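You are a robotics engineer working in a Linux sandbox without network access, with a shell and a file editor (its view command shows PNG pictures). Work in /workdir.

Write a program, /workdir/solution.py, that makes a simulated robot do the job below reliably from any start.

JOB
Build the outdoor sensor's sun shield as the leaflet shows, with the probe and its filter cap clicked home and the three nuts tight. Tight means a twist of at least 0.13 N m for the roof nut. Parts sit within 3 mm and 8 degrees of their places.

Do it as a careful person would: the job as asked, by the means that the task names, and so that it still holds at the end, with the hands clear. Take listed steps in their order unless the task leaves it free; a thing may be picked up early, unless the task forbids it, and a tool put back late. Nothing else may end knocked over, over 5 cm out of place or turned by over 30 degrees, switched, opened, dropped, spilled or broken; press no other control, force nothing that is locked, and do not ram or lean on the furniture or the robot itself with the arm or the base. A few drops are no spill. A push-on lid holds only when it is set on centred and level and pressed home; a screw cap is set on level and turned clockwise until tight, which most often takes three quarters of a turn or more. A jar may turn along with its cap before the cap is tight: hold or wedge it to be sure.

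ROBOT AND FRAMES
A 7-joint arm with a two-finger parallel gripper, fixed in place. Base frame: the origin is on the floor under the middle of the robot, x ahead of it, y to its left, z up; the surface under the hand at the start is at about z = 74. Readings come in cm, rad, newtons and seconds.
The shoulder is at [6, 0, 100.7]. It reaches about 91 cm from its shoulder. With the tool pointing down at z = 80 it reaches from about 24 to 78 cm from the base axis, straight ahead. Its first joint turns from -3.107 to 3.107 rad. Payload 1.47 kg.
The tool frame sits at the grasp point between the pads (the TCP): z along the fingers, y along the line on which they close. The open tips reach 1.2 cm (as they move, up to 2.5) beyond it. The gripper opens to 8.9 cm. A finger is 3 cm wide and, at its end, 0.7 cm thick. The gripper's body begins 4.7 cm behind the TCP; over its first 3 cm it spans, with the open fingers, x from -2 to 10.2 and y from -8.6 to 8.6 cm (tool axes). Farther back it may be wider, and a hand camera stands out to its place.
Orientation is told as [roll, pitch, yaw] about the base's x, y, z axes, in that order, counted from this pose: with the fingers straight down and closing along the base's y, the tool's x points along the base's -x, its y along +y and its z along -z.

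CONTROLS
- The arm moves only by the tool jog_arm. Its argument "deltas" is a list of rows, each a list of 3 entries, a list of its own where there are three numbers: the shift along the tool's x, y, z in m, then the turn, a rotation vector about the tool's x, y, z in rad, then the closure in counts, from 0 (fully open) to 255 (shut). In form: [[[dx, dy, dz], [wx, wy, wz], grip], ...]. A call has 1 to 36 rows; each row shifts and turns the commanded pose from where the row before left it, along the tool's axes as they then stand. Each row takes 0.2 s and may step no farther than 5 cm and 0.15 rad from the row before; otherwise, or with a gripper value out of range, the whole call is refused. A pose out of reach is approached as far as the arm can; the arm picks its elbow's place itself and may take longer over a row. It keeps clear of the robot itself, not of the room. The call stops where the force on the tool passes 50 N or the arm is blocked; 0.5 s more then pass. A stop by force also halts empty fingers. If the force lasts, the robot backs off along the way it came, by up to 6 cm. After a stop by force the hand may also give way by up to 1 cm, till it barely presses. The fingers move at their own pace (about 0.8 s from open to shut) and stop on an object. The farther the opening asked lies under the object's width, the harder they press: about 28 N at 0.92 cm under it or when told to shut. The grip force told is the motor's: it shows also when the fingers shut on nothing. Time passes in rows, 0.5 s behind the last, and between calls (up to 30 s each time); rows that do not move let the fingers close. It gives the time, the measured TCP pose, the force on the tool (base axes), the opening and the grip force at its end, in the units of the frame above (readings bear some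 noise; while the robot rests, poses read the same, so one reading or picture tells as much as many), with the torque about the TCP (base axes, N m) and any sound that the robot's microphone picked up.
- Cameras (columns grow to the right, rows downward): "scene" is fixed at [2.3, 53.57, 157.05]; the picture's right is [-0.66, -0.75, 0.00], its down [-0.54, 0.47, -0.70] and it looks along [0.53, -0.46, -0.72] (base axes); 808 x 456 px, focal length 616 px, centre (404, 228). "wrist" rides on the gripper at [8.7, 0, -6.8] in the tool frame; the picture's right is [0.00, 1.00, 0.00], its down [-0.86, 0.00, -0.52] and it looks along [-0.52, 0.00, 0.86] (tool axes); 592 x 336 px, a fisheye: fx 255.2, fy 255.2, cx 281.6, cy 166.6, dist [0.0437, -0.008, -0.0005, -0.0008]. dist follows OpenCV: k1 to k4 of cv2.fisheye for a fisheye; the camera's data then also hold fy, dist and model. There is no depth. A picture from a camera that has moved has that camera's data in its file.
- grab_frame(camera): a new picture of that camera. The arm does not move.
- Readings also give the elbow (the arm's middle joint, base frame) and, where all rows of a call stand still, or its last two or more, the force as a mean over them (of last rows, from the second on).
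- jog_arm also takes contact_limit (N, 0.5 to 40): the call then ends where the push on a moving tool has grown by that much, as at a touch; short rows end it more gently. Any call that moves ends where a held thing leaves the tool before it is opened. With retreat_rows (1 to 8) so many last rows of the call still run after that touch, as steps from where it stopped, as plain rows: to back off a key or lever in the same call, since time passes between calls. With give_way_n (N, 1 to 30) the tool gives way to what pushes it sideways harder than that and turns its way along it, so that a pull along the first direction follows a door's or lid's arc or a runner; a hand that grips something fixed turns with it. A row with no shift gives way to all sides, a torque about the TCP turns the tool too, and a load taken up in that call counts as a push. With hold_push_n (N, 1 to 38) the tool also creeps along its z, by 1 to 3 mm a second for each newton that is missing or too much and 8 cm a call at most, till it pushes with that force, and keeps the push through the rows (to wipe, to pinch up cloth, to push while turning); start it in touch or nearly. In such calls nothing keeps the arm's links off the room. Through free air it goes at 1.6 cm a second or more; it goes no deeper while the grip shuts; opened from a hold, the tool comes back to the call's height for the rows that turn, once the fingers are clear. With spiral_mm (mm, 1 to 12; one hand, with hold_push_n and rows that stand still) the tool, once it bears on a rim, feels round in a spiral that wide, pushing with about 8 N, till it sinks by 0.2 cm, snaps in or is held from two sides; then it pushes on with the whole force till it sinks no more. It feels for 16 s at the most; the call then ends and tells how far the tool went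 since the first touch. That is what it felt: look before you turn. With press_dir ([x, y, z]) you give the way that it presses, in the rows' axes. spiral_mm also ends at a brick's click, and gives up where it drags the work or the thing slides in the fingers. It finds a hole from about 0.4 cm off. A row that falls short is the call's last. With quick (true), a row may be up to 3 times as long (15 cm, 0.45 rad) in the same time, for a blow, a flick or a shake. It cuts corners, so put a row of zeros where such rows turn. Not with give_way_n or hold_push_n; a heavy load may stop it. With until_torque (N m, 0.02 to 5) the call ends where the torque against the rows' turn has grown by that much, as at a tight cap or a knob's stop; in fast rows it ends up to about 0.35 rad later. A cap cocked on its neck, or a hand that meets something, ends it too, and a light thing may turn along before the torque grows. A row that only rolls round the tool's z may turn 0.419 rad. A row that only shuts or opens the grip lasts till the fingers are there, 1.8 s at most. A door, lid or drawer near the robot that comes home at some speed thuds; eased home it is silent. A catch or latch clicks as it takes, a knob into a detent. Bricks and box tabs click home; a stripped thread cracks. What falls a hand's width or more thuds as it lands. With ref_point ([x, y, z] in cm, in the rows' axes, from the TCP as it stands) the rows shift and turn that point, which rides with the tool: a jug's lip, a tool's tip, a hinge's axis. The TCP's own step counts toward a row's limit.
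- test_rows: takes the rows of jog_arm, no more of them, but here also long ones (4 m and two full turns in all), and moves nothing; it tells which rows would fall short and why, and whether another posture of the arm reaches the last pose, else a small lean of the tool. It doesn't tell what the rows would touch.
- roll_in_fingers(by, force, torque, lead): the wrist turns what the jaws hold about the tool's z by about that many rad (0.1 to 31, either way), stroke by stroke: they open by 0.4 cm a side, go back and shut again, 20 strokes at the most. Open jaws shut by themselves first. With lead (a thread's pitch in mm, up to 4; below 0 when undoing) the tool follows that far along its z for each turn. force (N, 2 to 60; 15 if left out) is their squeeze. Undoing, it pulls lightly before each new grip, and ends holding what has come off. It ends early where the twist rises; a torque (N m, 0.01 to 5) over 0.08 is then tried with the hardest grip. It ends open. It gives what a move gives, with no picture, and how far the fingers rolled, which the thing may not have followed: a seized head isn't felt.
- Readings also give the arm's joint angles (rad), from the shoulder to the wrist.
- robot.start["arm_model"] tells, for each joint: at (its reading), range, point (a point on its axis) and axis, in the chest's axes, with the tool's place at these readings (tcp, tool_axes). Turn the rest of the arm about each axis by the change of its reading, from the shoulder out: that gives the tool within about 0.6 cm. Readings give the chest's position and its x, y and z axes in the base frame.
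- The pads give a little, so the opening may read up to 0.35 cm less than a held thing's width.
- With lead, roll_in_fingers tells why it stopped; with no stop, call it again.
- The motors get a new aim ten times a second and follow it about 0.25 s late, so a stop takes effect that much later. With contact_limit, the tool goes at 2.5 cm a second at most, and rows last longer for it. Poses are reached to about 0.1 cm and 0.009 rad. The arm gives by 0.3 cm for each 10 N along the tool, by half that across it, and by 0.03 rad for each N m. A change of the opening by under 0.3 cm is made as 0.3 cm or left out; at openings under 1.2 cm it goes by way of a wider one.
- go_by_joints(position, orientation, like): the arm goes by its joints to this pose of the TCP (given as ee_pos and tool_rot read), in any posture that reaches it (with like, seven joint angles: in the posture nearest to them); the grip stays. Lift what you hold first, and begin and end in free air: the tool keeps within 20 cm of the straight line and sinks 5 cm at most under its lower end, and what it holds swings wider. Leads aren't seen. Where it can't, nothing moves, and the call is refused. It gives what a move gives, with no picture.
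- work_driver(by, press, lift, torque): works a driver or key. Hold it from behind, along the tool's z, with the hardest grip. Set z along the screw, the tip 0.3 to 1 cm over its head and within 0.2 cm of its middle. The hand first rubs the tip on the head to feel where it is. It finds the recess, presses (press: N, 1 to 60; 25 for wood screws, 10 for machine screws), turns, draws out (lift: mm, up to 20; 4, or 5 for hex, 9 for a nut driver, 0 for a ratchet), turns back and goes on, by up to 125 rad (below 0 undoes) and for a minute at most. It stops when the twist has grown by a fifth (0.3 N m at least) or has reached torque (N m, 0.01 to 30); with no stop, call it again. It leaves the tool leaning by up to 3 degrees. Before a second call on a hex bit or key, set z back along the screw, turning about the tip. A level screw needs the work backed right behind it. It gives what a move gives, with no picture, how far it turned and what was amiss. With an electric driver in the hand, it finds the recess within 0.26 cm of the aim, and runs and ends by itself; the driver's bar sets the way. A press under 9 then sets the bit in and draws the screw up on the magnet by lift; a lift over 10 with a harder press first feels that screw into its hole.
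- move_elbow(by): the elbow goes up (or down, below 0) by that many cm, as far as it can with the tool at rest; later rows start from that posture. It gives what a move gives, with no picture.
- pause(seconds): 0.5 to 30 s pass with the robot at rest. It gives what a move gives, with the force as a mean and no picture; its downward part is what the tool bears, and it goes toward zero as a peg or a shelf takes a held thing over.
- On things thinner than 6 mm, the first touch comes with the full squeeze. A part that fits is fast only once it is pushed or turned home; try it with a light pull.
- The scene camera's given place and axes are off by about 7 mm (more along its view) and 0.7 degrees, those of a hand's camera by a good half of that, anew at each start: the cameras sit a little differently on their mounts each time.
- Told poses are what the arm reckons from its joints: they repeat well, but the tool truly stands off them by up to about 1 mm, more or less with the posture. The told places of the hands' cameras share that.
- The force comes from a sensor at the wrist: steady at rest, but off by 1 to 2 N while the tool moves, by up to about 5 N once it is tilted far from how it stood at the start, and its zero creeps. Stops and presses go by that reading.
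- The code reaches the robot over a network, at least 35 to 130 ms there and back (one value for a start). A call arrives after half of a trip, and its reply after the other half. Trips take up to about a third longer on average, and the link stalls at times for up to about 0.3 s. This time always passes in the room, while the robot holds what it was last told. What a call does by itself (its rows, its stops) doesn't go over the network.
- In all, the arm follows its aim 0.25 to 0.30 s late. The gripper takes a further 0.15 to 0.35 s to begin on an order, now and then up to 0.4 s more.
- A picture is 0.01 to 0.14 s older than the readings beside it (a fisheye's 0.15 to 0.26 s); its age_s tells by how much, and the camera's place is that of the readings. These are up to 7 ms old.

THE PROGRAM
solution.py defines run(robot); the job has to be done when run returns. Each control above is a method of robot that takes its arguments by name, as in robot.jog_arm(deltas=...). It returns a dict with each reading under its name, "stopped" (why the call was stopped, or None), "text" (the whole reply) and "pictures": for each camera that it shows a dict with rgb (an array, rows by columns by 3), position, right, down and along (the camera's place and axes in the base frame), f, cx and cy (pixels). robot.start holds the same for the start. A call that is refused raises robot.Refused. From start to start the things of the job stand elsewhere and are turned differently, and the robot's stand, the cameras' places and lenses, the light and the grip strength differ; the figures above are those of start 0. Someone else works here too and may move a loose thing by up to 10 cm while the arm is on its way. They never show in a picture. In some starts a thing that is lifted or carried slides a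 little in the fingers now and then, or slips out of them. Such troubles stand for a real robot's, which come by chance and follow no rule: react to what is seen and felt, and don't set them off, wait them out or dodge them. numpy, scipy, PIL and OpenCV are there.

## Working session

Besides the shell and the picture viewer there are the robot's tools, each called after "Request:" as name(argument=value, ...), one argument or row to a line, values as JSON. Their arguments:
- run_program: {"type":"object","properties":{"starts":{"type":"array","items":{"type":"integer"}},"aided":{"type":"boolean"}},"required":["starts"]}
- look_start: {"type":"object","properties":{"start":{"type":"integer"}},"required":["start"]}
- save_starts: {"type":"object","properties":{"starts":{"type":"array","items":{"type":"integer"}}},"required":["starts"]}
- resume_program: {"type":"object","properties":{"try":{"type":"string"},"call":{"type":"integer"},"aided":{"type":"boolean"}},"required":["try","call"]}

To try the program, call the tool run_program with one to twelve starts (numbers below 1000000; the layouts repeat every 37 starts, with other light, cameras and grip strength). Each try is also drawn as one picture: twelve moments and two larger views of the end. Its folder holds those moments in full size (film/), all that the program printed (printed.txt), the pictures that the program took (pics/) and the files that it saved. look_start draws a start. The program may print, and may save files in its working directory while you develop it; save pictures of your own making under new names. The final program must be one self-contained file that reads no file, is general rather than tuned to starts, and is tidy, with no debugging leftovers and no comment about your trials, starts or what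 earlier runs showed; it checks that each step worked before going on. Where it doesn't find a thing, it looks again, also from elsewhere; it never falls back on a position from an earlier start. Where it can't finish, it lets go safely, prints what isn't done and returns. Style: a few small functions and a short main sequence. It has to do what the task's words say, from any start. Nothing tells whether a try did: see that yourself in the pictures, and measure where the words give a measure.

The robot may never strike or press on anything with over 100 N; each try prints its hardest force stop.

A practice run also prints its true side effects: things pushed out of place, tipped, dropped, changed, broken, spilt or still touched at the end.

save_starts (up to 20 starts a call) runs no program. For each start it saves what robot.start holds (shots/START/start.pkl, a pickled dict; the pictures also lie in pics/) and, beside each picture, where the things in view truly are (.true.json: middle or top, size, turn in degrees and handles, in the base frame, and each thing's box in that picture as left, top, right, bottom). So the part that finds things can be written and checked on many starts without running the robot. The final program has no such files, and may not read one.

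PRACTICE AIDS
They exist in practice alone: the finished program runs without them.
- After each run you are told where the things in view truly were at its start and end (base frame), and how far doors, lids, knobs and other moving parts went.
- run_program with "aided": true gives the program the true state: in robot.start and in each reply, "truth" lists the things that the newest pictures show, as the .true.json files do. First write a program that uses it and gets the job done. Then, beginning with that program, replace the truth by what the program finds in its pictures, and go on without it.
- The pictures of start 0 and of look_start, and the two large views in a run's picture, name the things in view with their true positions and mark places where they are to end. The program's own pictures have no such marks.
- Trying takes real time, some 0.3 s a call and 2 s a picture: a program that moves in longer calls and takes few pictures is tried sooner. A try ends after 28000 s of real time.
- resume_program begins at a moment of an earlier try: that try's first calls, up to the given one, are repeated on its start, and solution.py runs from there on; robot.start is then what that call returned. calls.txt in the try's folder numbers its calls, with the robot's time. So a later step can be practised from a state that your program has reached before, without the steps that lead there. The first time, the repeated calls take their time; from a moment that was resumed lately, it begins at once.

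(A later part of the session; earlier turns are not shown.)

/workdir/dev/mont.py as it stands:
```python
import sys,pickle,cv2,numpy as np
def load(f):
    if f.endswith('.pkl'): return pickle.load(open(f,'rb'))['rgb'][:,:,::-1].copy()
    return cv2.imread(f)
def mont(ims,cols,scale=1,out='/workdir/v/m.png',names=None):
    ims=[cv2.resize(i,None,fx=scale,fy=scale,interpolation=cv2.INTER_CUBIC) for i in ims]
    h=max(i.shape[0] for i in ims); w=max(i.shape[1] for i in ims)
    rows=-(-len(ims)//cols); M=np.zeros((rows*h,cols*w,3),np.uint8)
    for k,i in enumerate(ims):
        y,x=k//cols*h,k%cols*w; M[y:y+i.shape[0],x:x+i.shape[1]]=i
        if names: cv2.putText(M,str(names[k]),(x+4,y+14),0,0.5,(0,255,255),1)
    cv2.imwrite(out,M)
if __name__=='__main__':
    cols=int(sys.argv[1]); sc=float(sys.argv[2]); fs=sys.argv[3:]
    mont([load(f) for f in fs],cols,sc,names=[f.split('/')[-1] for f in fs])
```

Request:
run_program(
  starts=[2,4,10],
)

```text
start 2: the program ran to its end; ended at 20 s after 18 calls; force stops 0; side effects: none; picture: runs/007_start2/film.png
truly, at the start (base frame, cm): shield foot middle [57.0, -10.0, 82.9], turned -90.0 degrees; louvre ring middle [54.0, 10.0, 76.2], turned -76.0 degrees; louvre ring middle [54.0, 23.7, 76.2], turned -122.0 degrees; louvre ring middle [67.5, 10.0, 76.2], turned -49.0 degrees; louvre ring middle [54.0, -30.0, 76.2], turned -99.0 degrees; louvre ring middle [54.0, -43.7, 76.2], turned -63.0 degrees; louvre ring middle [67.5, 23.7, 76.2], turned -138.0 degrees; shut louvre middle [67.5, -43.7, 76.2], turned -70.0 degrees; roof sleeve middle [50.5, 0.0, 75.9], turned -90.0 degrees; roof sleeve middle [55.5, 0.0, 75.9], turned -90.0 degrees; roof sleeve middle [60.5, 0.0, 75.9], turned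 -90.0 degrees; shield roof middle [67.5, -30.0, 76.2], turned -107.0 degrees; sensor probe middle [67.0, -20.0, 78.3], turned -90.0 degrees; filter cap middle [70.6, -14.6, 75.8], turned 2.0 degrees; roof nut middle [46.2, -20.4, 75.1], turned 177.0 degrees; roof nut middle [55.5, -20.0, 76.1], turned -90.0 degrees
truly, at the end (base frame, cm): shield foot middle [57.0, -10.0, 82.9], turned -90.0 degrees; louvre ring middle [54.0, 10.0, 76.2], turned -76.0 degrees; louvre ring middle [54.0, 23.7, 76.2], turned -122.0 degrees; louvre ring middle [67.5, 10.0, 76.2], turned -49.0 degrees; louvre ring middle [54.0, -30.0, 76.2], turned -99.0 degrees; louvre ring middle [54.0, -43.7, 76.2], turned -63.0 degrees; louvre ring middle [67.5, 23.7, 76.2], turned -138.0 degrees; shut louvre middle [67.5, -43.7, 76.2], turned -70.0 degrees; roof sleeve middle [50.5, 0.0, 75.9], turned -90.0 degrees; roof sleeve middle [55.5, 0.0, 75.9], turned -90.0 degrees; roof sleeve middle [60.5, 0.0, 75.9], turned -90.0 degrees; shield roof middle [67.5, -30.0, 76.2], turned -107.0 degrees; sensor probe middle [67.0, -20.0, 78.3], turned -90.0 degrees; filter cap middle [70.6, -14.6, 75.8], turned 2.0 degrees; roof nut middle [46.2, -20.4, 75.1], turned 177.0 degrees; roof nut middle [55.5, -20.0, 76.1], turned -90.0 degrees
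start 1798471769.3972719
joints real 7.07 robot 3.9 [50.0, -10.03, 100.01] [0.002, -0.003, 3.14]
1 row real 1.69 robot 4.7 [49.99, -10.02, 100.01] [0.002, -0.003, 3.138]
1 row real 1.46 robot 5.5 [49.99, -10.03, 100.01] [0.002, -0.003, 3.138]
10 rows real 4.77 robot 8.1 [49.99, -10.03, 100.01] [0.002, -0.003, 3.138]
pause 2 real 5.28 robot 10.7 [49.99, -10.03, 100.01] [0.002, -0.003, 3.138]
1cm real 2.02 robot 11.5 [51.03, -9.96, 100.05] [0.002, -0.003, 3.138]
1 row real 1.46 robot 12.3 [51.0, -9.98, 100.04] [0.002, -0.003, 3.138]
1mm real 1.33 robot 13.1 [51.1, -9.97, 100.03] [0.002, -0.003, 3.138]
1mm real 1.41 robot 13.9 [51.22, -10.01, 100.02] [0.002, -0.003, 3.138]
.3mm real 1.41 robot 14.8 [51.22, -10.01, 100.03] [0.002, -0.003, 3.138]
.3mm real 1.26 robot 15.6 [51.22, -10.01, 100.03] [0.002, -0.003, 3.138]
15cm real 2.02 robot 16.8 [51.27, -25.0, 100.0] [0.0, -0.003, 3.14]
15cm quick real 2.07 robot 17.8 [51.31, -9.85, 100.06] [0.005, -0.002, 3.142]
wrist real 1.35 robot 17.8 [51.31, -9.85, 100.06] [0.005, -0.002, 3.142]
wrist real 1.07 robot 17.8 [51.31, -9.85, 100.06] [0.005, -0.002, 3.142]
scene real 0.80 robot 17.8 [51.31, -9.85, 100.06] [0.005, -0.002, 3.142]
test real 0.31 robot 17.8 [51.31, -9.85, 100.06] [0.005, -0.002, 3.142]
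grip real 4.01 robot 20.0 [51.27, -10.05, 100.02] [-0.002, 0.0, -3.139]
end 1798471810.1894758

start 4: the program ran to its end; ended at 21 s after 18 calls; force stops 0; side effects: none; picture: runs/007_start4/film.png
truly, at the start (base frame, cm): shield foot middle [57.0, -10.0, 82.9], turned -90.0 degrees; louvre ring middle [54.0, 10.0, 76.2], turned -76.0 degrees; louvre ring middle [54.0, 23.7, 76.2], turned -122.0 degrees; louvre ring middle [67.5, 10.0, 76.2], turned -49.0 degrees; louvre ring middle [54.0, -30.0, 76.2], turned -99.0 degrees; louvre ring middle [54.0, -43.7, 76.2], turned -63.0 degrees; louvre ring middle [67.5, 23.7, 76.2], turned -138.0 degrees; shut louvre middle [67.5, -43.7, 76.2], turned -70.0 degrees; roof sleeve middle [50.5, 0.0, 75.9], turned -90.0 degrees; roof sleeve middle [48.2, -15.5, 75.9], turned 67.0 degrees; roof sleeve middle [60.5, 0.0, 75.9], turned -90.0 degrees; shield roof middle [67.5, -30.0, 76.2], turned -107.0 degrees; sensor probe middle [67.0, -20.0, 78.3], turned -90.0 degrees; filter cap middle [71.6, -10.6, 75.8], turned 71.0 degrees; roof nut middle [46.2, -5.6, 75.1], turned -102.0 degrees; roof nut middle [55.5, -20.0, 76.1], turned -90.0 degrees
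truly, at the end (base frame, cm): shield foot middle [57.0, -10.0, 82.9], turned -90.0 degrees; louvre ring middle [54.0, 10.0, 76.2], turned -76.0 degrees; louvre ring middle [54.0, 23.7, 76.2], turned -122.0 degrees; louvre ring middle [67.5, 10.0, 76.2], turned -49.0 degrees; louvre ring middle [54.0, -30.0, 76.2], turned -99.0 degrees; louvre ring middle [54.0, -43.7, 76.2], turned -63.0 degrees; louvre ring middle [67.5, 23.7, 76.2], turned -138.0 degrees; shut louvre middle [67.5, -43.7, 76.2], turned -70.0 degrees; roof sleeve middle [50.5, 0.0, 75.9], turned -90.0 degrees; roof sleeve middle [48.2, -15.5, 75.9], turned 67.0 degrees; roof sleeve middle [60.5, 0.0, 75.9], turned -90.0 degrees; shield roof middle [67.5, -30.0, 76.2], turned -107.0 degrees; sensor probe middle [67.0, -20.0, 78.3], turned -90.0 degrees; filter cap middle [71.6, -10.6, 75.8], turned 71.0 degrees; roof nut middle [46.2, -5.6, 75.1], turned -102.0 degrees; roof nut middle [55.5, -20.0, 76.1], turned -90.0 degrees
start 1798471768.4129677
joints real 9.50 robot 3.6 [49.98, -10.04, 100.02] [0.0, -0.006, 3.142]
1 row real 2.03 robot 4.3 [49.98, -10.0, 100.05] [0.0, -0.005, -3.14]
1 row real 2.05 robot 5.1 [49.98, -10.0, 100.04] [0.0, -0.005, -3.14]
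10 rows real 5.76 robot 7.7 [49.98, -10.0, 100.04] [0.0, -0.005, -3.14]
pause 2 real 4.14 robot 10.3 [49.98, -10.0, 100.04] [0.0, -0.005, -3.14]
1cm real 2.09 robot 11.3 [51.03, -9.96, 100.03] [0.0, -0.005, -3.14]
1 row real 1.37 robot 12.1 [51.0, -9.98, 99.98] [0.0, -0.005, -3.14]
1mm real 1.29 robot 12.8 [51.13, -10.01, 99.98] [0.0, -0.005, -3.14]
1mm real 1.41 robot 13.6 [51.12, -10.01, 99.99] [0.0, -0.005, -3.14]
.3mm real 1.33 robot 14.4 [51.3, -10.0, 99.98] [0.0, -0.005, -3.14]
.3mm real 1.33 robot 15.2 [51.29, -10.0, 99.99] [0.0, -0.005, -3.14]
15cm real 1.93 robot 16.4 [51.31, -25.05, 100.05] [-0.002, -0.003, -3.14]
15cm quick real 3.50 robot 18.0 [51.23, -10.27, 99.99] [0.002, -0.001, -3.14]
wrist real 1.44 robot 18.0 [51.23, -10.27, 99.99] [0.002, -0.001, -3.14]
wrist real 1.17 robot 18.0 [51.23, -10.27, 99.99] [0.002, -0.001, -3.14]
scene real 0.85 robot 18.0 [51.23, -10.27, 99.99] [0.002, -0.001, -3.14]
test real 0.25 robot 18.0 [51.23, -10.27, 99.99] [0.002, -0.001, -3.14]
grip real 4.06 robot 20.8 [51.25, -10.01, 100.01] [0.002, -0.001, -3.141]
end 1798471813.933291

start 10: the program ran to its end; ended at 22 s after 18 calls; force stops 0; side effects: none; picture: runs/007_start10/film.png
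truly, at the start (base frame, cm): shield foot middle [57.0, -10.0, 82.9], turned -90.0 degrees; louvre ring middle [54.0, 10.0, 76.2], turned -76.0 degrees; louvre ring middle [54.0, 23.7, 76.2], turned -122.0 degrees; louvre ring middle [67.5, 10.0, 76.2], turned -49.0 degrees; louvre ring middle [54.0, -30.0, 76.2], turned -99.0 degrees; louvre ring middle [54.0, -43.7, 76.2], turned -63.0 degrees; louvre ring middle [67.5, 23.7, 76.2], turned -138.0 degrees; shut louvre middle [67.5, -43.7, 76.2], turned -70.0 degrees; roof sleeve middle [50.5, 0.0, 75.9], turned -90.0 degrees; roof sleeve middle [55.5, 0.0, 75.9], turned -90.0 degrees; roof sleeve middle [60.5, 0.0, 75.9], turned -90.0 degrees; shield roof middle [67.5, -30.0, 76.2], turned -107.0 degrees; sensor probe middle [67.0, -20.0, 78.3], turned -90.0 degrees; filter cap middle [65.0, -15.4, 75.8], turned -93.0 degrees; roof nut middle [46.1, -18.2, 75.1], turned -2.0 degrees; roof nut middle [55.5, -20.0, 76.1], turned -90.0 degrees
truly, at the end (base frame, cm): shield foot middle [57.0, -10.0, 82.9], turned -90.0 degrees; louvre ring middle [54.0, 10.0, 76.2], turned -76.0 degrees; louvre ring middle [54.0, 23.7, 76.2], turned -122.0 degrees; louvre ring middle [67.5, 10.0, 76.2], turned -49.0 degrees; louvre ring middle [54.0, -30.0, 76.2], turned -99.0 degrees; louvre ring middle [54.0, -43.7, 76.2], turned -63.0 degrees; louvre ring middle [67.5, 23.7, 76.2], turned -138.0 degrees; shut louvre middle [67.5, -43.7, 76.2], turned -70.0 degrees; roof sleeve middle [50.5, 0.0, 75.9], turned -90.0 degrees; roof sleeve middle [55.5, 0.0, 75.9], turned -90.0 degrees; roof sleeve middle [60.5, 0.0, 75.9], turned -90.0 degrees; shield roof middle [67.5, -30.0, 76.2], turned -107.0 degrees; sensor probe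 middle [67.0, -20.0, 78.3], turned -90.0 degrees; filter cap middle [65.0, -15.4, 75.8], turned -93.0 degrees; roof nut middle [46.1, -18.2, 75.1], turned -2.0 degrees; roof nut middle [55.5, -20.0, 76.1], turned -90.0 degrees
start 1798471768.407472
joints real 6.88 robot 3.9 [50.0, -10.04, 100.01] [0.0, -0.002, -3.138]
1 row real 2.17 robot 4.7 [50.0, -10.04, 100.01] [0.0, -0.004, -3.14]
1 row real 1.61 robot 5.6 [50.0, -10.04, 100.01] [0.0, -0.004, -3.14]
10 rows real 4.68 robot 8.2 [50.0, -10.04, 100.01] [0.0, -0.004, -3.14]
pause 2 real 4.12 robot 10.8 [50.0, -10.04, 100.01] [0.0, -0.004, -3.14]
1cm real 2.07 robot 11.6 [51.02, -10.0, 100.03] [0.0, -0.002, -3.14]
1 row real 1.68 robot 12.5 [50.98, -9.99, 99.96] [0.0, -0.004, -3.14]
1mm real 1.52 robot 13.3 [51.07, -10.05, 99.98] [0.0, -0.004, -3.14]
1mm real 1.53 robot 14.2 [51.23, -9.97, 99.96] [0.0, -0.004, -3.14]
.3mm real 1.54 robot 15.0 [51.22, -9.99, 99.97] [0.0, -0.004, -3.14]
.3mm real 1.50 robot 15.9 [51.22, -9.99, 99.97] [0.0, -0.004, -3.14]
15cm real 3.56 robot 17.9 [51.32, -24.94, 100.08] [0.0, -0.004, -3.14]
15cm quick real 1.45 robot 18.8 [51.24, -10.06, 100.07] [0.003, -0.002, 3.14]
wrist real 1.44 robot 18.8 [51.24, -10.06, 100.07] [0.003, -0.002, 3.14]
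wrist real 1.26 robot 18.8 [51.24, -10.06, 100.07] [0.003, -0.002, 3.14]
scene real 0.79 robot 18.8 [51.24, -10.06, 100.07] [0.003, -0.002, 3.14]
test real 0.31 robot 18.8 [51.24, -10.06, 100.07] [0.003, -0.002, 3.14]
grip real 4.30 robot 21.9 [51.23, -9.94, 99.98] [0.0, -0.004, -3.14]
end 1798471810.799972
```

```bash
cd /workdir/runs/; ls; cat 007*/printed.txt;  grep -h -E "^(start|end)" 00[789]*/printed.txt
```

```text
003_start9
004_start0
005_start1
006_start10
007_start10
007_start2
007_start4
start 1798471768.407472
joints real 6.88 robot 3.9 [50.0, -10.04, 100.01] [0.0, -0.002, -3.138]
1 row real 2.17 robot 4.7 [50.0, -10.04, 100.01] [0.0, -0.004, -3.14]
1 row real 1.61 robot 5.6 [50.0, -10.04, 100.01] [0.0, -0.004, -3.14]
10 rows real 4.68 robot 8.2 [50.0, -10.04, 100.01] [0.0, -0.004, -3.14]
pause 2 real 4.12 robot 10.8 [50.0, -10.04, 100.01] [0.0, -0.004, -3.14]
1cm real 2.07 robot 11.6 [51.02, -10.0, 100.03] [0.0, -0.002, -3.14]
1 row real 1.68 robot 12.5 [50.98, -9.99, 99.96] [0.0, -0.004, -3.14]
1mm real 1.52 robot 13.3 [51.07, -10.05, 99.98] [0.0, -0.004, -3.14]
1mm real 1.53 robot 14.2 [51.23, -9.97, 99.96] [0.0, -0.004, -3.14]
.3mm real 1.54 robot 15.0 [51.22, -9.99, 99.97] [0.0, -0.004, -3.14]
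.3mm real 1.50 robot 15.9 [51.22, -9.99, 99.97] [0.0, -0.004, -3.14]
15cm real 3.56 robot 17.9 [51.32, -24.94, 100.08] [0.0, -0.004, -3.14]
15cm quick real 1.45 robot 18.8 [51.24, -10.06, 100.07] [0.003, -0.002, 3.14]
wrist real 1.44 robot 18.8 [51.24, -10.06, 100.07] [0.003, -0.002, 3.14]
wrist real 1.26 robot 18.8 [51.24, -10.06, 100.07] [0.003, -0.002, 3.14]
scene real 0.79 robot 18.8 [51.24, -10.06, 100.07] [0.003, -0.002, 3.14]
test real 0.31 robot 18.8 [51.24, -10.06, 100.07] [0.003, -0.002, 3.14]
grip real 4.30 robot 21.9 [51.23, -9.94, 99.98] [0.0, -0.004, -3.14]
end 1798471810.799972
start 1798471769.3972719
joints real 7.07 robot 3.9 [50.0, -10.03, 100.01] [0.002, -0.003, 3.14]
1 row real 1.69 robot 4.7 [49.99, -10.02, 100.01] [0.002, -0.003, 3.138]
1 row real 1.46 robot 5.5 [49.99, -10.03, 100.01] [0.002, -0.003, 3.138]
10 rows real 4.77 robot 8.1 [49.99, -10.03, 100.01] [0.002, -0.003, 3.138]
pause 2 real 5.28 robot 10.7 [49.99, -10.03, 100.01] [0.002, -0.003, 3.138]
1cm real 2.02 robot 11.5 [51.03, -9.96, 100.05] [0.002, -0.003, 3.138]
1 row real 1.46 robot 12.3 [51.0, -9.98, 100.04] [0.002, -0.003, 3.138]
1mm real 1.33 robot 13.1 [51.1, -9.97, 100.03] [0.002, -0.003, 3.138]
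1mm real 1.41 robot 13.9 [51.22, -10.01, 100.02] [0.002, -0.003, 3.138]
.3mm real 1.41 robot 14.8 [51.22, -10.01, 100.03] [0.002, -0.003, 3.138]
.3mm real 1.26 robot 15.6 [51.22, -10.01, 100.03] [0.002, -0.003, 3.138]
15cm real 2.02 robot 16.8 [51.27, -25.0, 100.0] [0.0, -0.003, 3.14]
15cm quick real 2.07 robot 17.8 [51.31, -9.85, 100.06] [0.005, -0.002, 3.142]
wrist real 1.35 robot 17.8 [51.31, -9.85, 100.06] [0.005, -0.002, 3.142]
wrist real 1.07 robot 17.8 [51.31, -9.85, 100.06] [0.005, -0.002, 3.142]
scene real 0.80 robot 17.8 [51.31, -9.85, 100.06] [0.005, -0.002, 3.142]
test real 0.31 robot 17.8 [51.31, -9.85, 100.06] [0.005, -0.002, 3.142]
grip real 4.01 robot 20.0 [51.27, -10.05, 100.02] [-0.002, 0.0, -3.139]
end 1798471810.1894758
start 1798471768.4129677
joints real 9.50 robot 3.6 [49.98, -10.04, 100.02] [0.0, -0.006, 3.142]
1 row real 2.03 robot 4.3 [49.98, -10.0, 100.05] [0.0, -0.005, -3.14]
1 row real 2.05 robot 5.1 [49.98, -10.0, 100.04] [0.0, -0.005, -3.14]
10 rows real 5.76 robot 7.7 [49.98, -10.0, 100.04] [0.0, -0.005, -3.14]
pause 2 real 4.14 robot 10.3 [49.98, -10.0, 100.04] [0.0, -0.005, -3.14]
1cm real 2.09 robot 11.3 [51.03, -9.96, 100.03] [0.0, -0.005, -3.14]
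1 row real 1.37 robot 12.1 [51.0, -9.98, 99.98] [0.0, -0.005, -3.14]
1mm real 1.29 robot 12.8 [51.13, -10.01, 99.98] [0.0, -0.005, -3.14]
1mm real 1.41 robot 13.6 [51.12, -10.01, 99.99] [0.0, -0.005, -3.14]
.3mm real 1.33 robot 14.4 [51.3, -10.0, 99.98] [0.0, -0.005, -3.14]
.3mm real 1.33 robot 15.2 [51.29, -10.0, 99.99] [0.0, -0.005, -3.14]
15cm real 1.93 robot 16.4 [51.31, -25.05, 100.05] [-0.002, -0.003, -3.14]
15cm quick real 3.50 robot 18.0 [51.23, -10.27, 99.99] [0.002, -0.001, -3.14]
wrist real 1.44 robot 18.0 [51.23, -10.27, 99.99] [0.002, -0.001, -3.14]
wrist real 1.17 robot 18.0 [51.23, -10.27, 99.99] [0.002, -0.001, -3.14]
scene real 0.85 robot 18.0 [51.23, -10.27, 99.99] [0.002, -0.001, -3.14]
test real 0.25 robot 18.0 [51.23, -10.27, 99.99] [0.002, -0.001, -3.14]
grip real 4.06 robot 20.8 [51.25, -10.01, 100.01] [0.002, -0.001, -3.141]
end 1798471813.933291
start 1798471768.407472
end 1798471810.799972
start 1798471769.3972719
end 1798471810.1894758
start 1798471768.4129677
end 1798471813.933291
```

```bash
cd /workdir
cat > dev/vis.py <<'E'
import numpy as np, cv2, pickle
from scipy.spatial.transform import Rotation as Rot
from scipy.optimize import least_squares
from scipy.ndimage import map_coordinates, gaussian_filter1d
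class View:
    def __init__(s,pic,mount=np.zeros(6)):
        s.pic=pic; s.rgb=pic['rgb'].astype(np.float32)
        R=np.column_stack([pic['right'],pic['down'],pic['along']]); u,_,v=np.linalg.svd(R); s.R0=u@v; s.p0=np.array(pic['position'],float)
        s.f=np.array([pic['f'],pic.get('fy',pic['f'])]); s.c=np.array([pic['cx'],pic['cy']]); s.k=pic.get('dist'); s.set(mount)
    def set(s,m):
        s.R=s.R0@Rot.from_rotvec(m[3:]).as_matrix(); s.p=s.p0+s.R0@m[:3]; return s
    def project(s,P):
        q=(np.asarray(P,float)-s.p)@s.R
        if s.k is None: return q[...,:2]/q[...,2:]*s.f+s.c
        r=np.hypot(q[...,0],q[...,1])+1e-12; t=np.arctan2(r,q[...,2]); t2=t*t; k=s.k
        d=t*(1+t2*(k[0]+t2*(k[1]+t2*(k[2]+t2*k[3]))))
        return q[...,:2]*(d/r)[...,None]*s.f+s.c
    def rays(s,uv):
        x=(np.asarray(uv,float)-s.c)/s.f; d=np.linalg.norm(x,axis=-1)+1e-12
        if s.k is None: t=np.arctan(d)
        else:
            t=d.copy(); k=s.k
            for _ in range(8): t2=t*t; t=d/(1+t2*(k[0]+t2*(k[1]+t2*(k[2]+t2*k[3]))))
        return np.concatenate([x*(np.sin(t)/d)[...,None],np.cos(t)[...,None]],-1)@s.R.T
    def onplane(s,uv,z):
        r=s.rays(uv); return s.p+r*((z-s.p[2])/r[...,2])[...,None]
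def load(f,m=np.zeros(6)): return View(pickle.load(open(f,'rb')),m)
def sample(img,uv): return map_coordinates(img,[uv[...,1],uv[...,0]],order=1,mode='nearest')
def edges(img,uv,n,reach,sign):
    t=np.arange(-reach-1.5,reach+1.51,0.5)
    prof=sample(img,uv[:,None]+t[None,:,None]*n[:,None])
    g=gaussian_filter1d(prof,1.2,axis=1,order=1,mode='nearest')*2
    g=np.abs(g) if sign==0 else g*sign
    i=np.argmax(g[:,3:-3],1)+3; k=np.arange(len(i)); a,b,c=g[k,i-1],g[k,i],g[k,i+1]
    ok=(b>=a)&(b>=c); off=np.where(ok,0.5*(a-c)/np.minimum(a-2*b+c,-1e-6),0)
    return uv+(t[i]+0.5*off)[:,None]*n, np.where(ok,b,0)
def circle(c,r,n=60,R=np.eye(3),a=None):
    a=np.arange(n)*2*np.pi/n if a is None else a
    return np.asarray(c)+np.stack([r*np.cos(a),r*np.sin(a),0*a],-1)@R.T
def crop(v,P,half,scale,curves=(),pts=()):
    c=np.round(v.project(P)).astype(int); im=cv2.copyMakeBorder(v.pic['rgb'][:,:,::-1],half*2,half*2,half*2,half*2,0)
    im=im[c[1]+half:c[1]+3*half,c[0]+half:c[0]+3*half]; im=cv2.resize(im,None,fx=scale,fy=scale,interpolation=cv2.INTER_CUBIC)
    T=lambda uv:(uv-c+half+0.5)*scale-0.5
    for C in curves:
        for p in T(v.project(C)): cv2.circle(im,(int(round(p[0])),int(round(p[1]))),0,(0,0,255),-1)
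    for C in pts:
        for p in T(C): cv2.circle(im,(int(round(p[0])),int(round(p[1]))),1,(255,0,255),-1)
    return im
E
cat > dev/geo1.py <<'E'
from vis import *
import sys
def calib(files,rings,verbose=True):
    V=[load(f) for f in files]
    # x: mount6, rim r,z, collar out r,z, in r, hole R,z
    x=np.r_[np.zeros(6),5.4,75.1,2.5,77.4,2.1,3.3,76.6,np.zeros(len(rings))]
    def pts(x,kind,j,a):
        c=np.r_[rings[j][:2],0]
        if kind==0: return circle(c+[0,0,x[7]],x[6],a=a)
        if kind==1: return circle(c+[0,0,x[9]],x[10],a=a)
        if kind==2: return circle(c+[0,0,x[12]],x[11],a=a+np.radians(rings[j][2]+90)+x[13+j])
    for reach in (9,4,2,1.5):
        obs=[]
        for i,v in enumerate(V):
            v.set(x[:6]); red=v.rgb[...,0]
            for j in range(len(rings)):
                if np.linalg.norm(np.r_[rings[j][:2],76]-v.p)>36: continue
                for kind,sign in ((0,-1),(1,1)):
                    if kind==1 and reach>2: continue
                    a=np.arange(60)*2*np.pi/60; P=pts(x,kind,j,a); uv=v.project(P); t=v.project(pts(x,kind,j,a+.01))-uv
                    n=np.stack([-t[:,1],t[:,0]],1); n/=np.linalg.norm(n,axis=1)[:,None]
                    n*=np.sign(np.sum(n*(uv-uv.mean(0)),1))[:,None]
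                    e,g=edges(red,uv,n,reach,sign)
                    ok=(g>15)&(uv[:,0]>30)&(uv[:,0]<545)&(uv[:,1]>5)&(uv[:,1]<205)
                    out=P-np.r_[rings[j][:2],P[0,2]]; to=v.p-P; face=np.sum(out*to,1)/np.linalg.norm(out,axis=1)/to[:,2]
                    ok&=(face>-0.6) if kind==0 else (face>0.1)
                    if ok.sum()>5: obs.append((i,j,kind,a[ok],e[ok],n[ok]))
                if reach<=2:
                    for a in np.radians([0,120,240]):
                        P=pts(x,2,j,np.array([a]))[0]; uv=v.project(P)
                        if not(30<uv[0]<545 and 10<uv[1]<205): continue
                        to=v.p-P; out=(P-np.r_[rings[j][:2],P[2]])/3.3
                        if out@to/to[2]<-0.3: continue
                        G=np.stack(np.meshgrid(*[np.linspace(-.6,.6,25)]*2),-1); im=sample(red,v.project(P+np.dstack([G,0*G[...,0]])))
                        rr=np.linalg.norm(G,axis=-1); bg=np.median(im[(rr>.5)&(rr<.6)]); w=np.clip((bg*.8-im)/(bg*.35),0,1)*(rr<.6)
                        if w.sum()<30: continue
                        e=v.project(P+np.r_[(G*w[...,None]).sum((0,1))/w.sum(),0])
                        obs.append((i,j,2,np.array([a,a]),np.array([e,e]),np.eye(2)*3))
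        x0=x.copy()
        def res(x,split=False):
            for v in V: v.set(x[:6])
            r=[np.sum((V[i].project(pts(x,k,j,a))-e)*n,1) for i,j,k,a,e,n in obs]
            return r if split else np.concatenate(r+[(x-x0)*np.r_[np.zeros(6),np.ones(len(x)-6)*(300 if reach>4 else .1)]])
        x=least_squares(res,x,loss='soft_l1',f_scale=.5).x
    r=res(x,True)
    if verbose:
        print(np.round(x,4))
        for i in range(len(V)):
            rr=[q for q,o in zip(r,obs) if o[0]==i]
            if rr: print(files[i].split('/')[-1],len(rr),np.round(np.median(np.abs(np.concatenate(rr))),2),end='; ')
    return x
if __name__=='__main__':
    np.set_printoptions(suppress=True,linewidth=150)
    calib([f'/workdir/runs/006_start10/c{i}.pkl' for i in range(13)],[(54,10,-76),(54,23.7,-122),(67.5,10,-49),(54,-30,-99),(54,-43.7,-63),(67.5,23.7,-138)])
    print()
    calib([f'/workdir/runs/005_start1/{n}.pkl' for n in 'foot_a foot_b foot_c ring_a ring_b sleeve nut probe roof shut cap'.split()],[(52.63,15.9,-76),(52.6,29.6,-122),(66.13,15.9,-49),(52.7,-24.1,-99),(52.72,-37.8,-63),(66.1,29.6,-138)])
E
cd dev; python3 geo1.py
```

```text
[-0.4082 -0.3883 -0.2724 -0.0066 -0.0027  0.0049  5.4282 75.267   2.5    77.4482  2.1187  3.2397 76.6378  0.002  -0.0011  0.0033 -0.0312  0.
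  0.0042]
c0.pkl 1 0.29; c1.pkl 4 0.13; c2.pkl 1 0.42; c3.pkl 10 0.61; c4.pkl 9 0.25; c5.pkl 7 0.64; c6.pkl 8 0.88; c7.pkl 12 0.27; c8.pkl 12 0.16; c11.pkl 1 0.4; c12.pkl 3 1.36; 
[ 0.1177 -0.2953  0.7277  0.0017  0.004  -0.0041  5.4027 75.257   2.5    77.4387  2.1516  3.2471 76.6149  0.0018  0.0018  0.      0.0025  0.0021
  0.    ]
foot_b.pkl 6 0.15; foot_c.pkl 6 0.16; ring_a.pkl 8 0.13; ring_b.pkl 6 0.23; sleeve.pkl 2 0.24; nut.pkl 1 0.13; probe.pkl 3 0.2; roof.pkl 3 0.11; shut.pkl 3 0.22; cap.pkl 2 0.63; 
```

```bash
cd /workdir/dev; sed -i 's/for reach in (9,4,2,1.5):/for reach in (14,9,9,6,4,3,2,2,2,1.5):/' geo1.py; python3 geo1.py; cat > geo2.py <<'E'
from geo1 import *
from mont import mont
np.set_printoptions(suppress=True,linewidth=150)
fs=[f'/workdir/runs/006_start10/c{i}.pkl' for i in range(13)]
x=calib(fs,[(54,10,-76),(54,23.7,-122),(67.5,10,-49),(54,-30,-99),(54,-43.7,-63),(67.5,23.7,-138)],False)
ims=[]
for i,c,y in ((3,(54,10),-76),(5,(54,10),-76),(6,(54,10),-76),(7,(54,10),-76),(12,(54,-30),-99),(4,(54,10),-76)):
    v=load(fs[i],x[:6])
    cs=[circle([*c,x[7]],x[6],200),circle([*c,x[9]],x[10],100),circle([*c,x[9]],2.4,100),circle([*c,x[12]],4,100)]+[circle(p,.33,30) for p in circle([*c,x[12]],x[11],a=np.radians([0,120,240])+np.radians(y+90))]
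    ims.append(crop(v,np.r_[c,76],95,3,cs))
mont(ims,3)
E
python3 geo2.py
```

```text
[-0.4081 -0.3893 -0.2726 -0.0067 -0.0027  0.0049  5.4282 75.2675  2.5    77.4483  2.1189  3.2399 76.6379  0.0021 -0.0012  0.0033 -0.0314 -0.
  0.0042]
c0.pkl 1 0.29; c1.pkl 4 0.13; c2.pkl 1 0.42; c3.pkl 10 0.61; c4.pkl 9 0.25; c5.pkl 7 0.64; c6.pkl 8 0.88; c7.pkl 12 0.27; c8.pkl 12 0.16; c11.pkl 1 0.41; c12.pkl 3 1.36; 
[ 0.1177 -0.2952  0.7277  0.0017  0.004  -0.0041  5.4027 75.2571  2.5    77.4387  2.1516  3.2468 76.6149  0.0018  0.0018  0.      0.0025  0.002
  0.    ]
foot_b.pkl 6 0.15; foot_c.pkl 6 0.16; ring_a.pkl 8 0.13; ring_b.pkl 6 0.23; sleeve.pkl 2 0.24; nut.pkl 1 0.13; probe.pkl 3 0.2; roof.pkl 3 0.11; shut.pkl 3 0.22; cap.pkl 2 0.63; 
```

View /workdir/v/m.png

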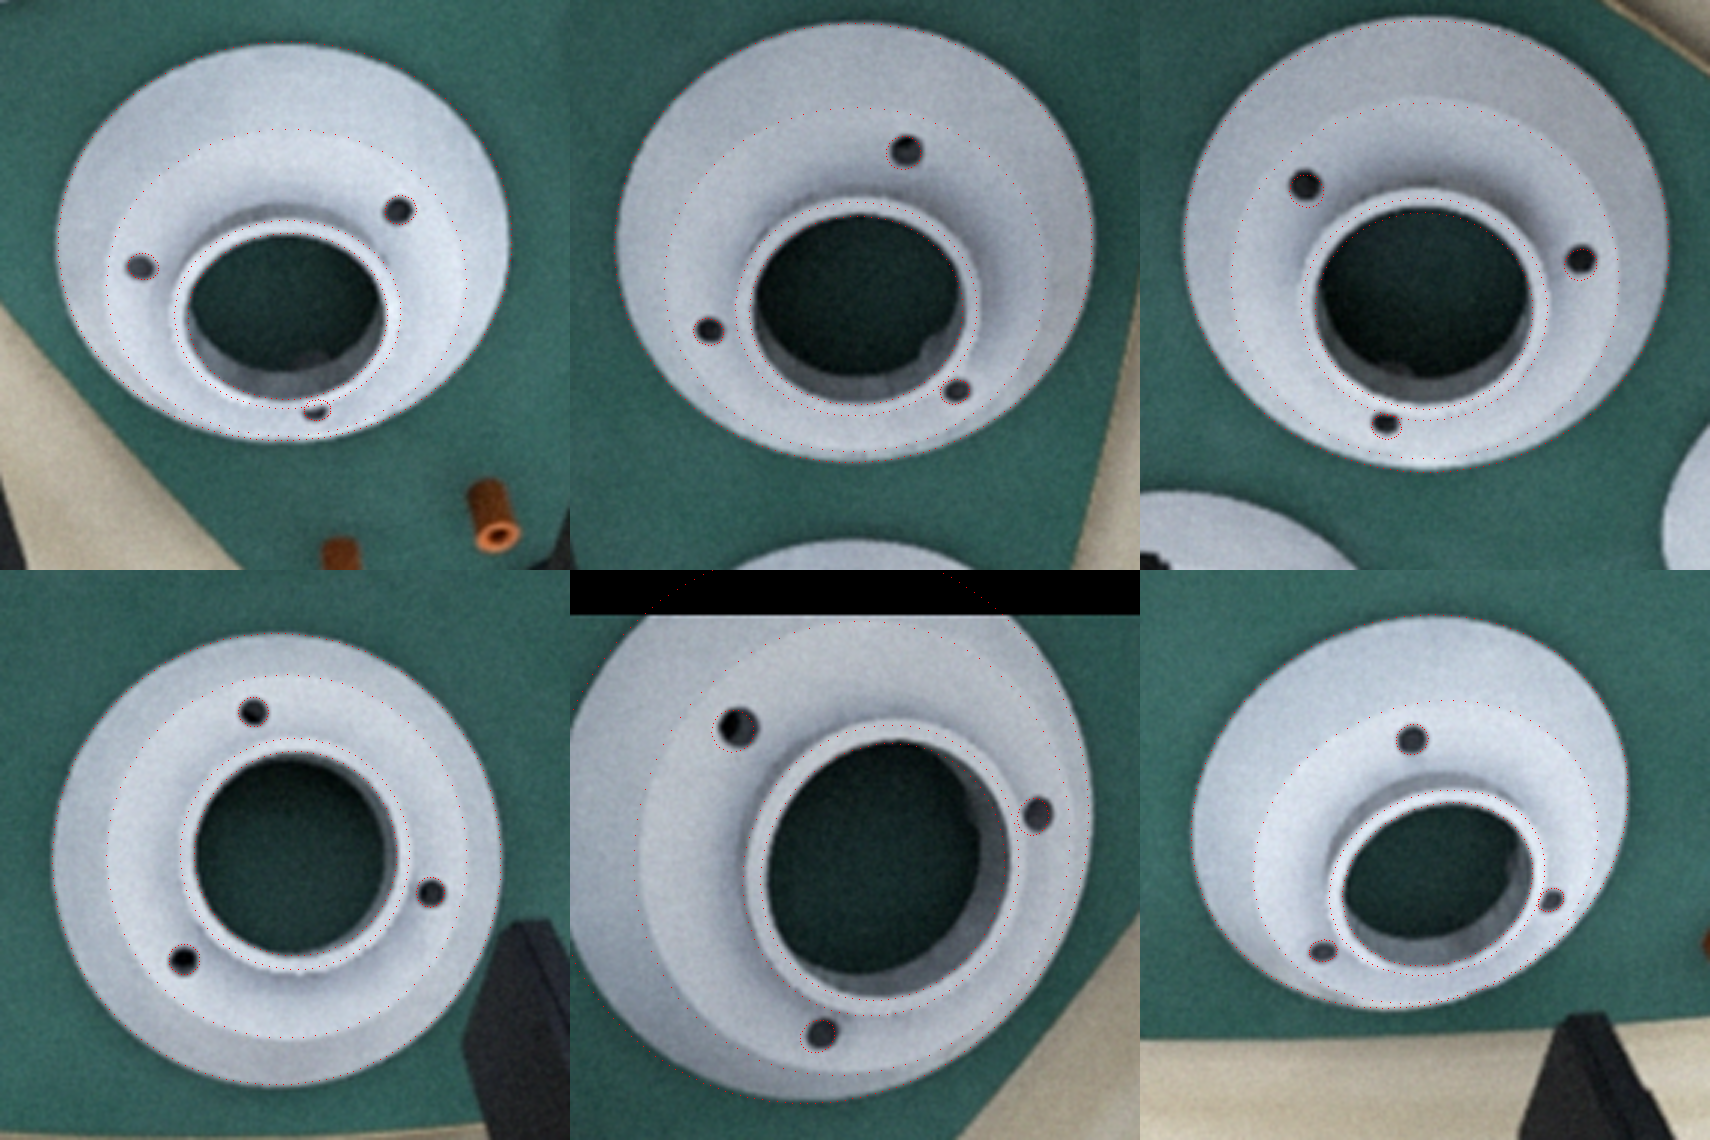

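```bash
cd /workdir/dev; cat > geo3.py <<'E'
from vis import *
from mont import mont
m=np.array([0.1177,-0.2952,0.7277,0.0017,0.004,-0.0041])
L=lambda n:load(f'/workdir/runs/005_start1/{n}.pkl',m)
def prof(c,pr,n=50): return [circle([*c,75+z],r,int(n*max(r,.6)**.5)) for r,z in pr]
F=(55.68,-4.09)
foot=prof(F,[(5.8,0),(5.8,1.2),(4.4,1.2),(4.4,2.0),(.9,2.0),(.9,3.2),(.45,3.2)])+[c for p in circle([*F,0],3.2,3) for c in prof(p[:2],[(.25,2),(.25,15.8)],20)]
probe=prof((65.7,-14.08),[(.8,0),(.8,1.0),(.7,1.0),(.7,5.2),(.4,5.2),(.4,6.4)])
nut=prof((49.2,-14.1),[(.6,0),(.6,1.2),(1.02,1.2),(1.02,2.2),(.25,2.2)])
sl=prof((49.15,5.9),[(.6,0),(.6,1.8),(.3,1.8)])
roof=prof((66.2,-24.08),[(6,0),(6,.2),(.7,1.2),(.7,2.4)])+[c for p in circle([66.2,-24.08,0],3.2,a=np.radians([-17,103,223])) for c in prof(p[:2],[(.3,1.2)],30)]
ims=[crop(L('foot_c'),[*F,77],70,4,foot),crop(L('foot_b'),[*F,80],70,4,foot),crop(L('probe'),[*F,78],40,7,foot),
crop(L('roof'),[65.7,-14.08,78],56,5,probe),crop(L('foot_c'),[65.7,-14.08,78],28,10,probe),crop(L('nut'),[49.2,-14.1,76],35,8,nut),
crop(L('foot_c'),[49.2,-14.1,76],28,10,nut),crop(L('sleeve'),[49.15,5.9,76],28,10,sl),crop(L('roof'),[66.2,-24.08,76],112,2.5,roof)]
mont(ims,3)
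E
python3 geo3.py
```

```text
(no output)
```

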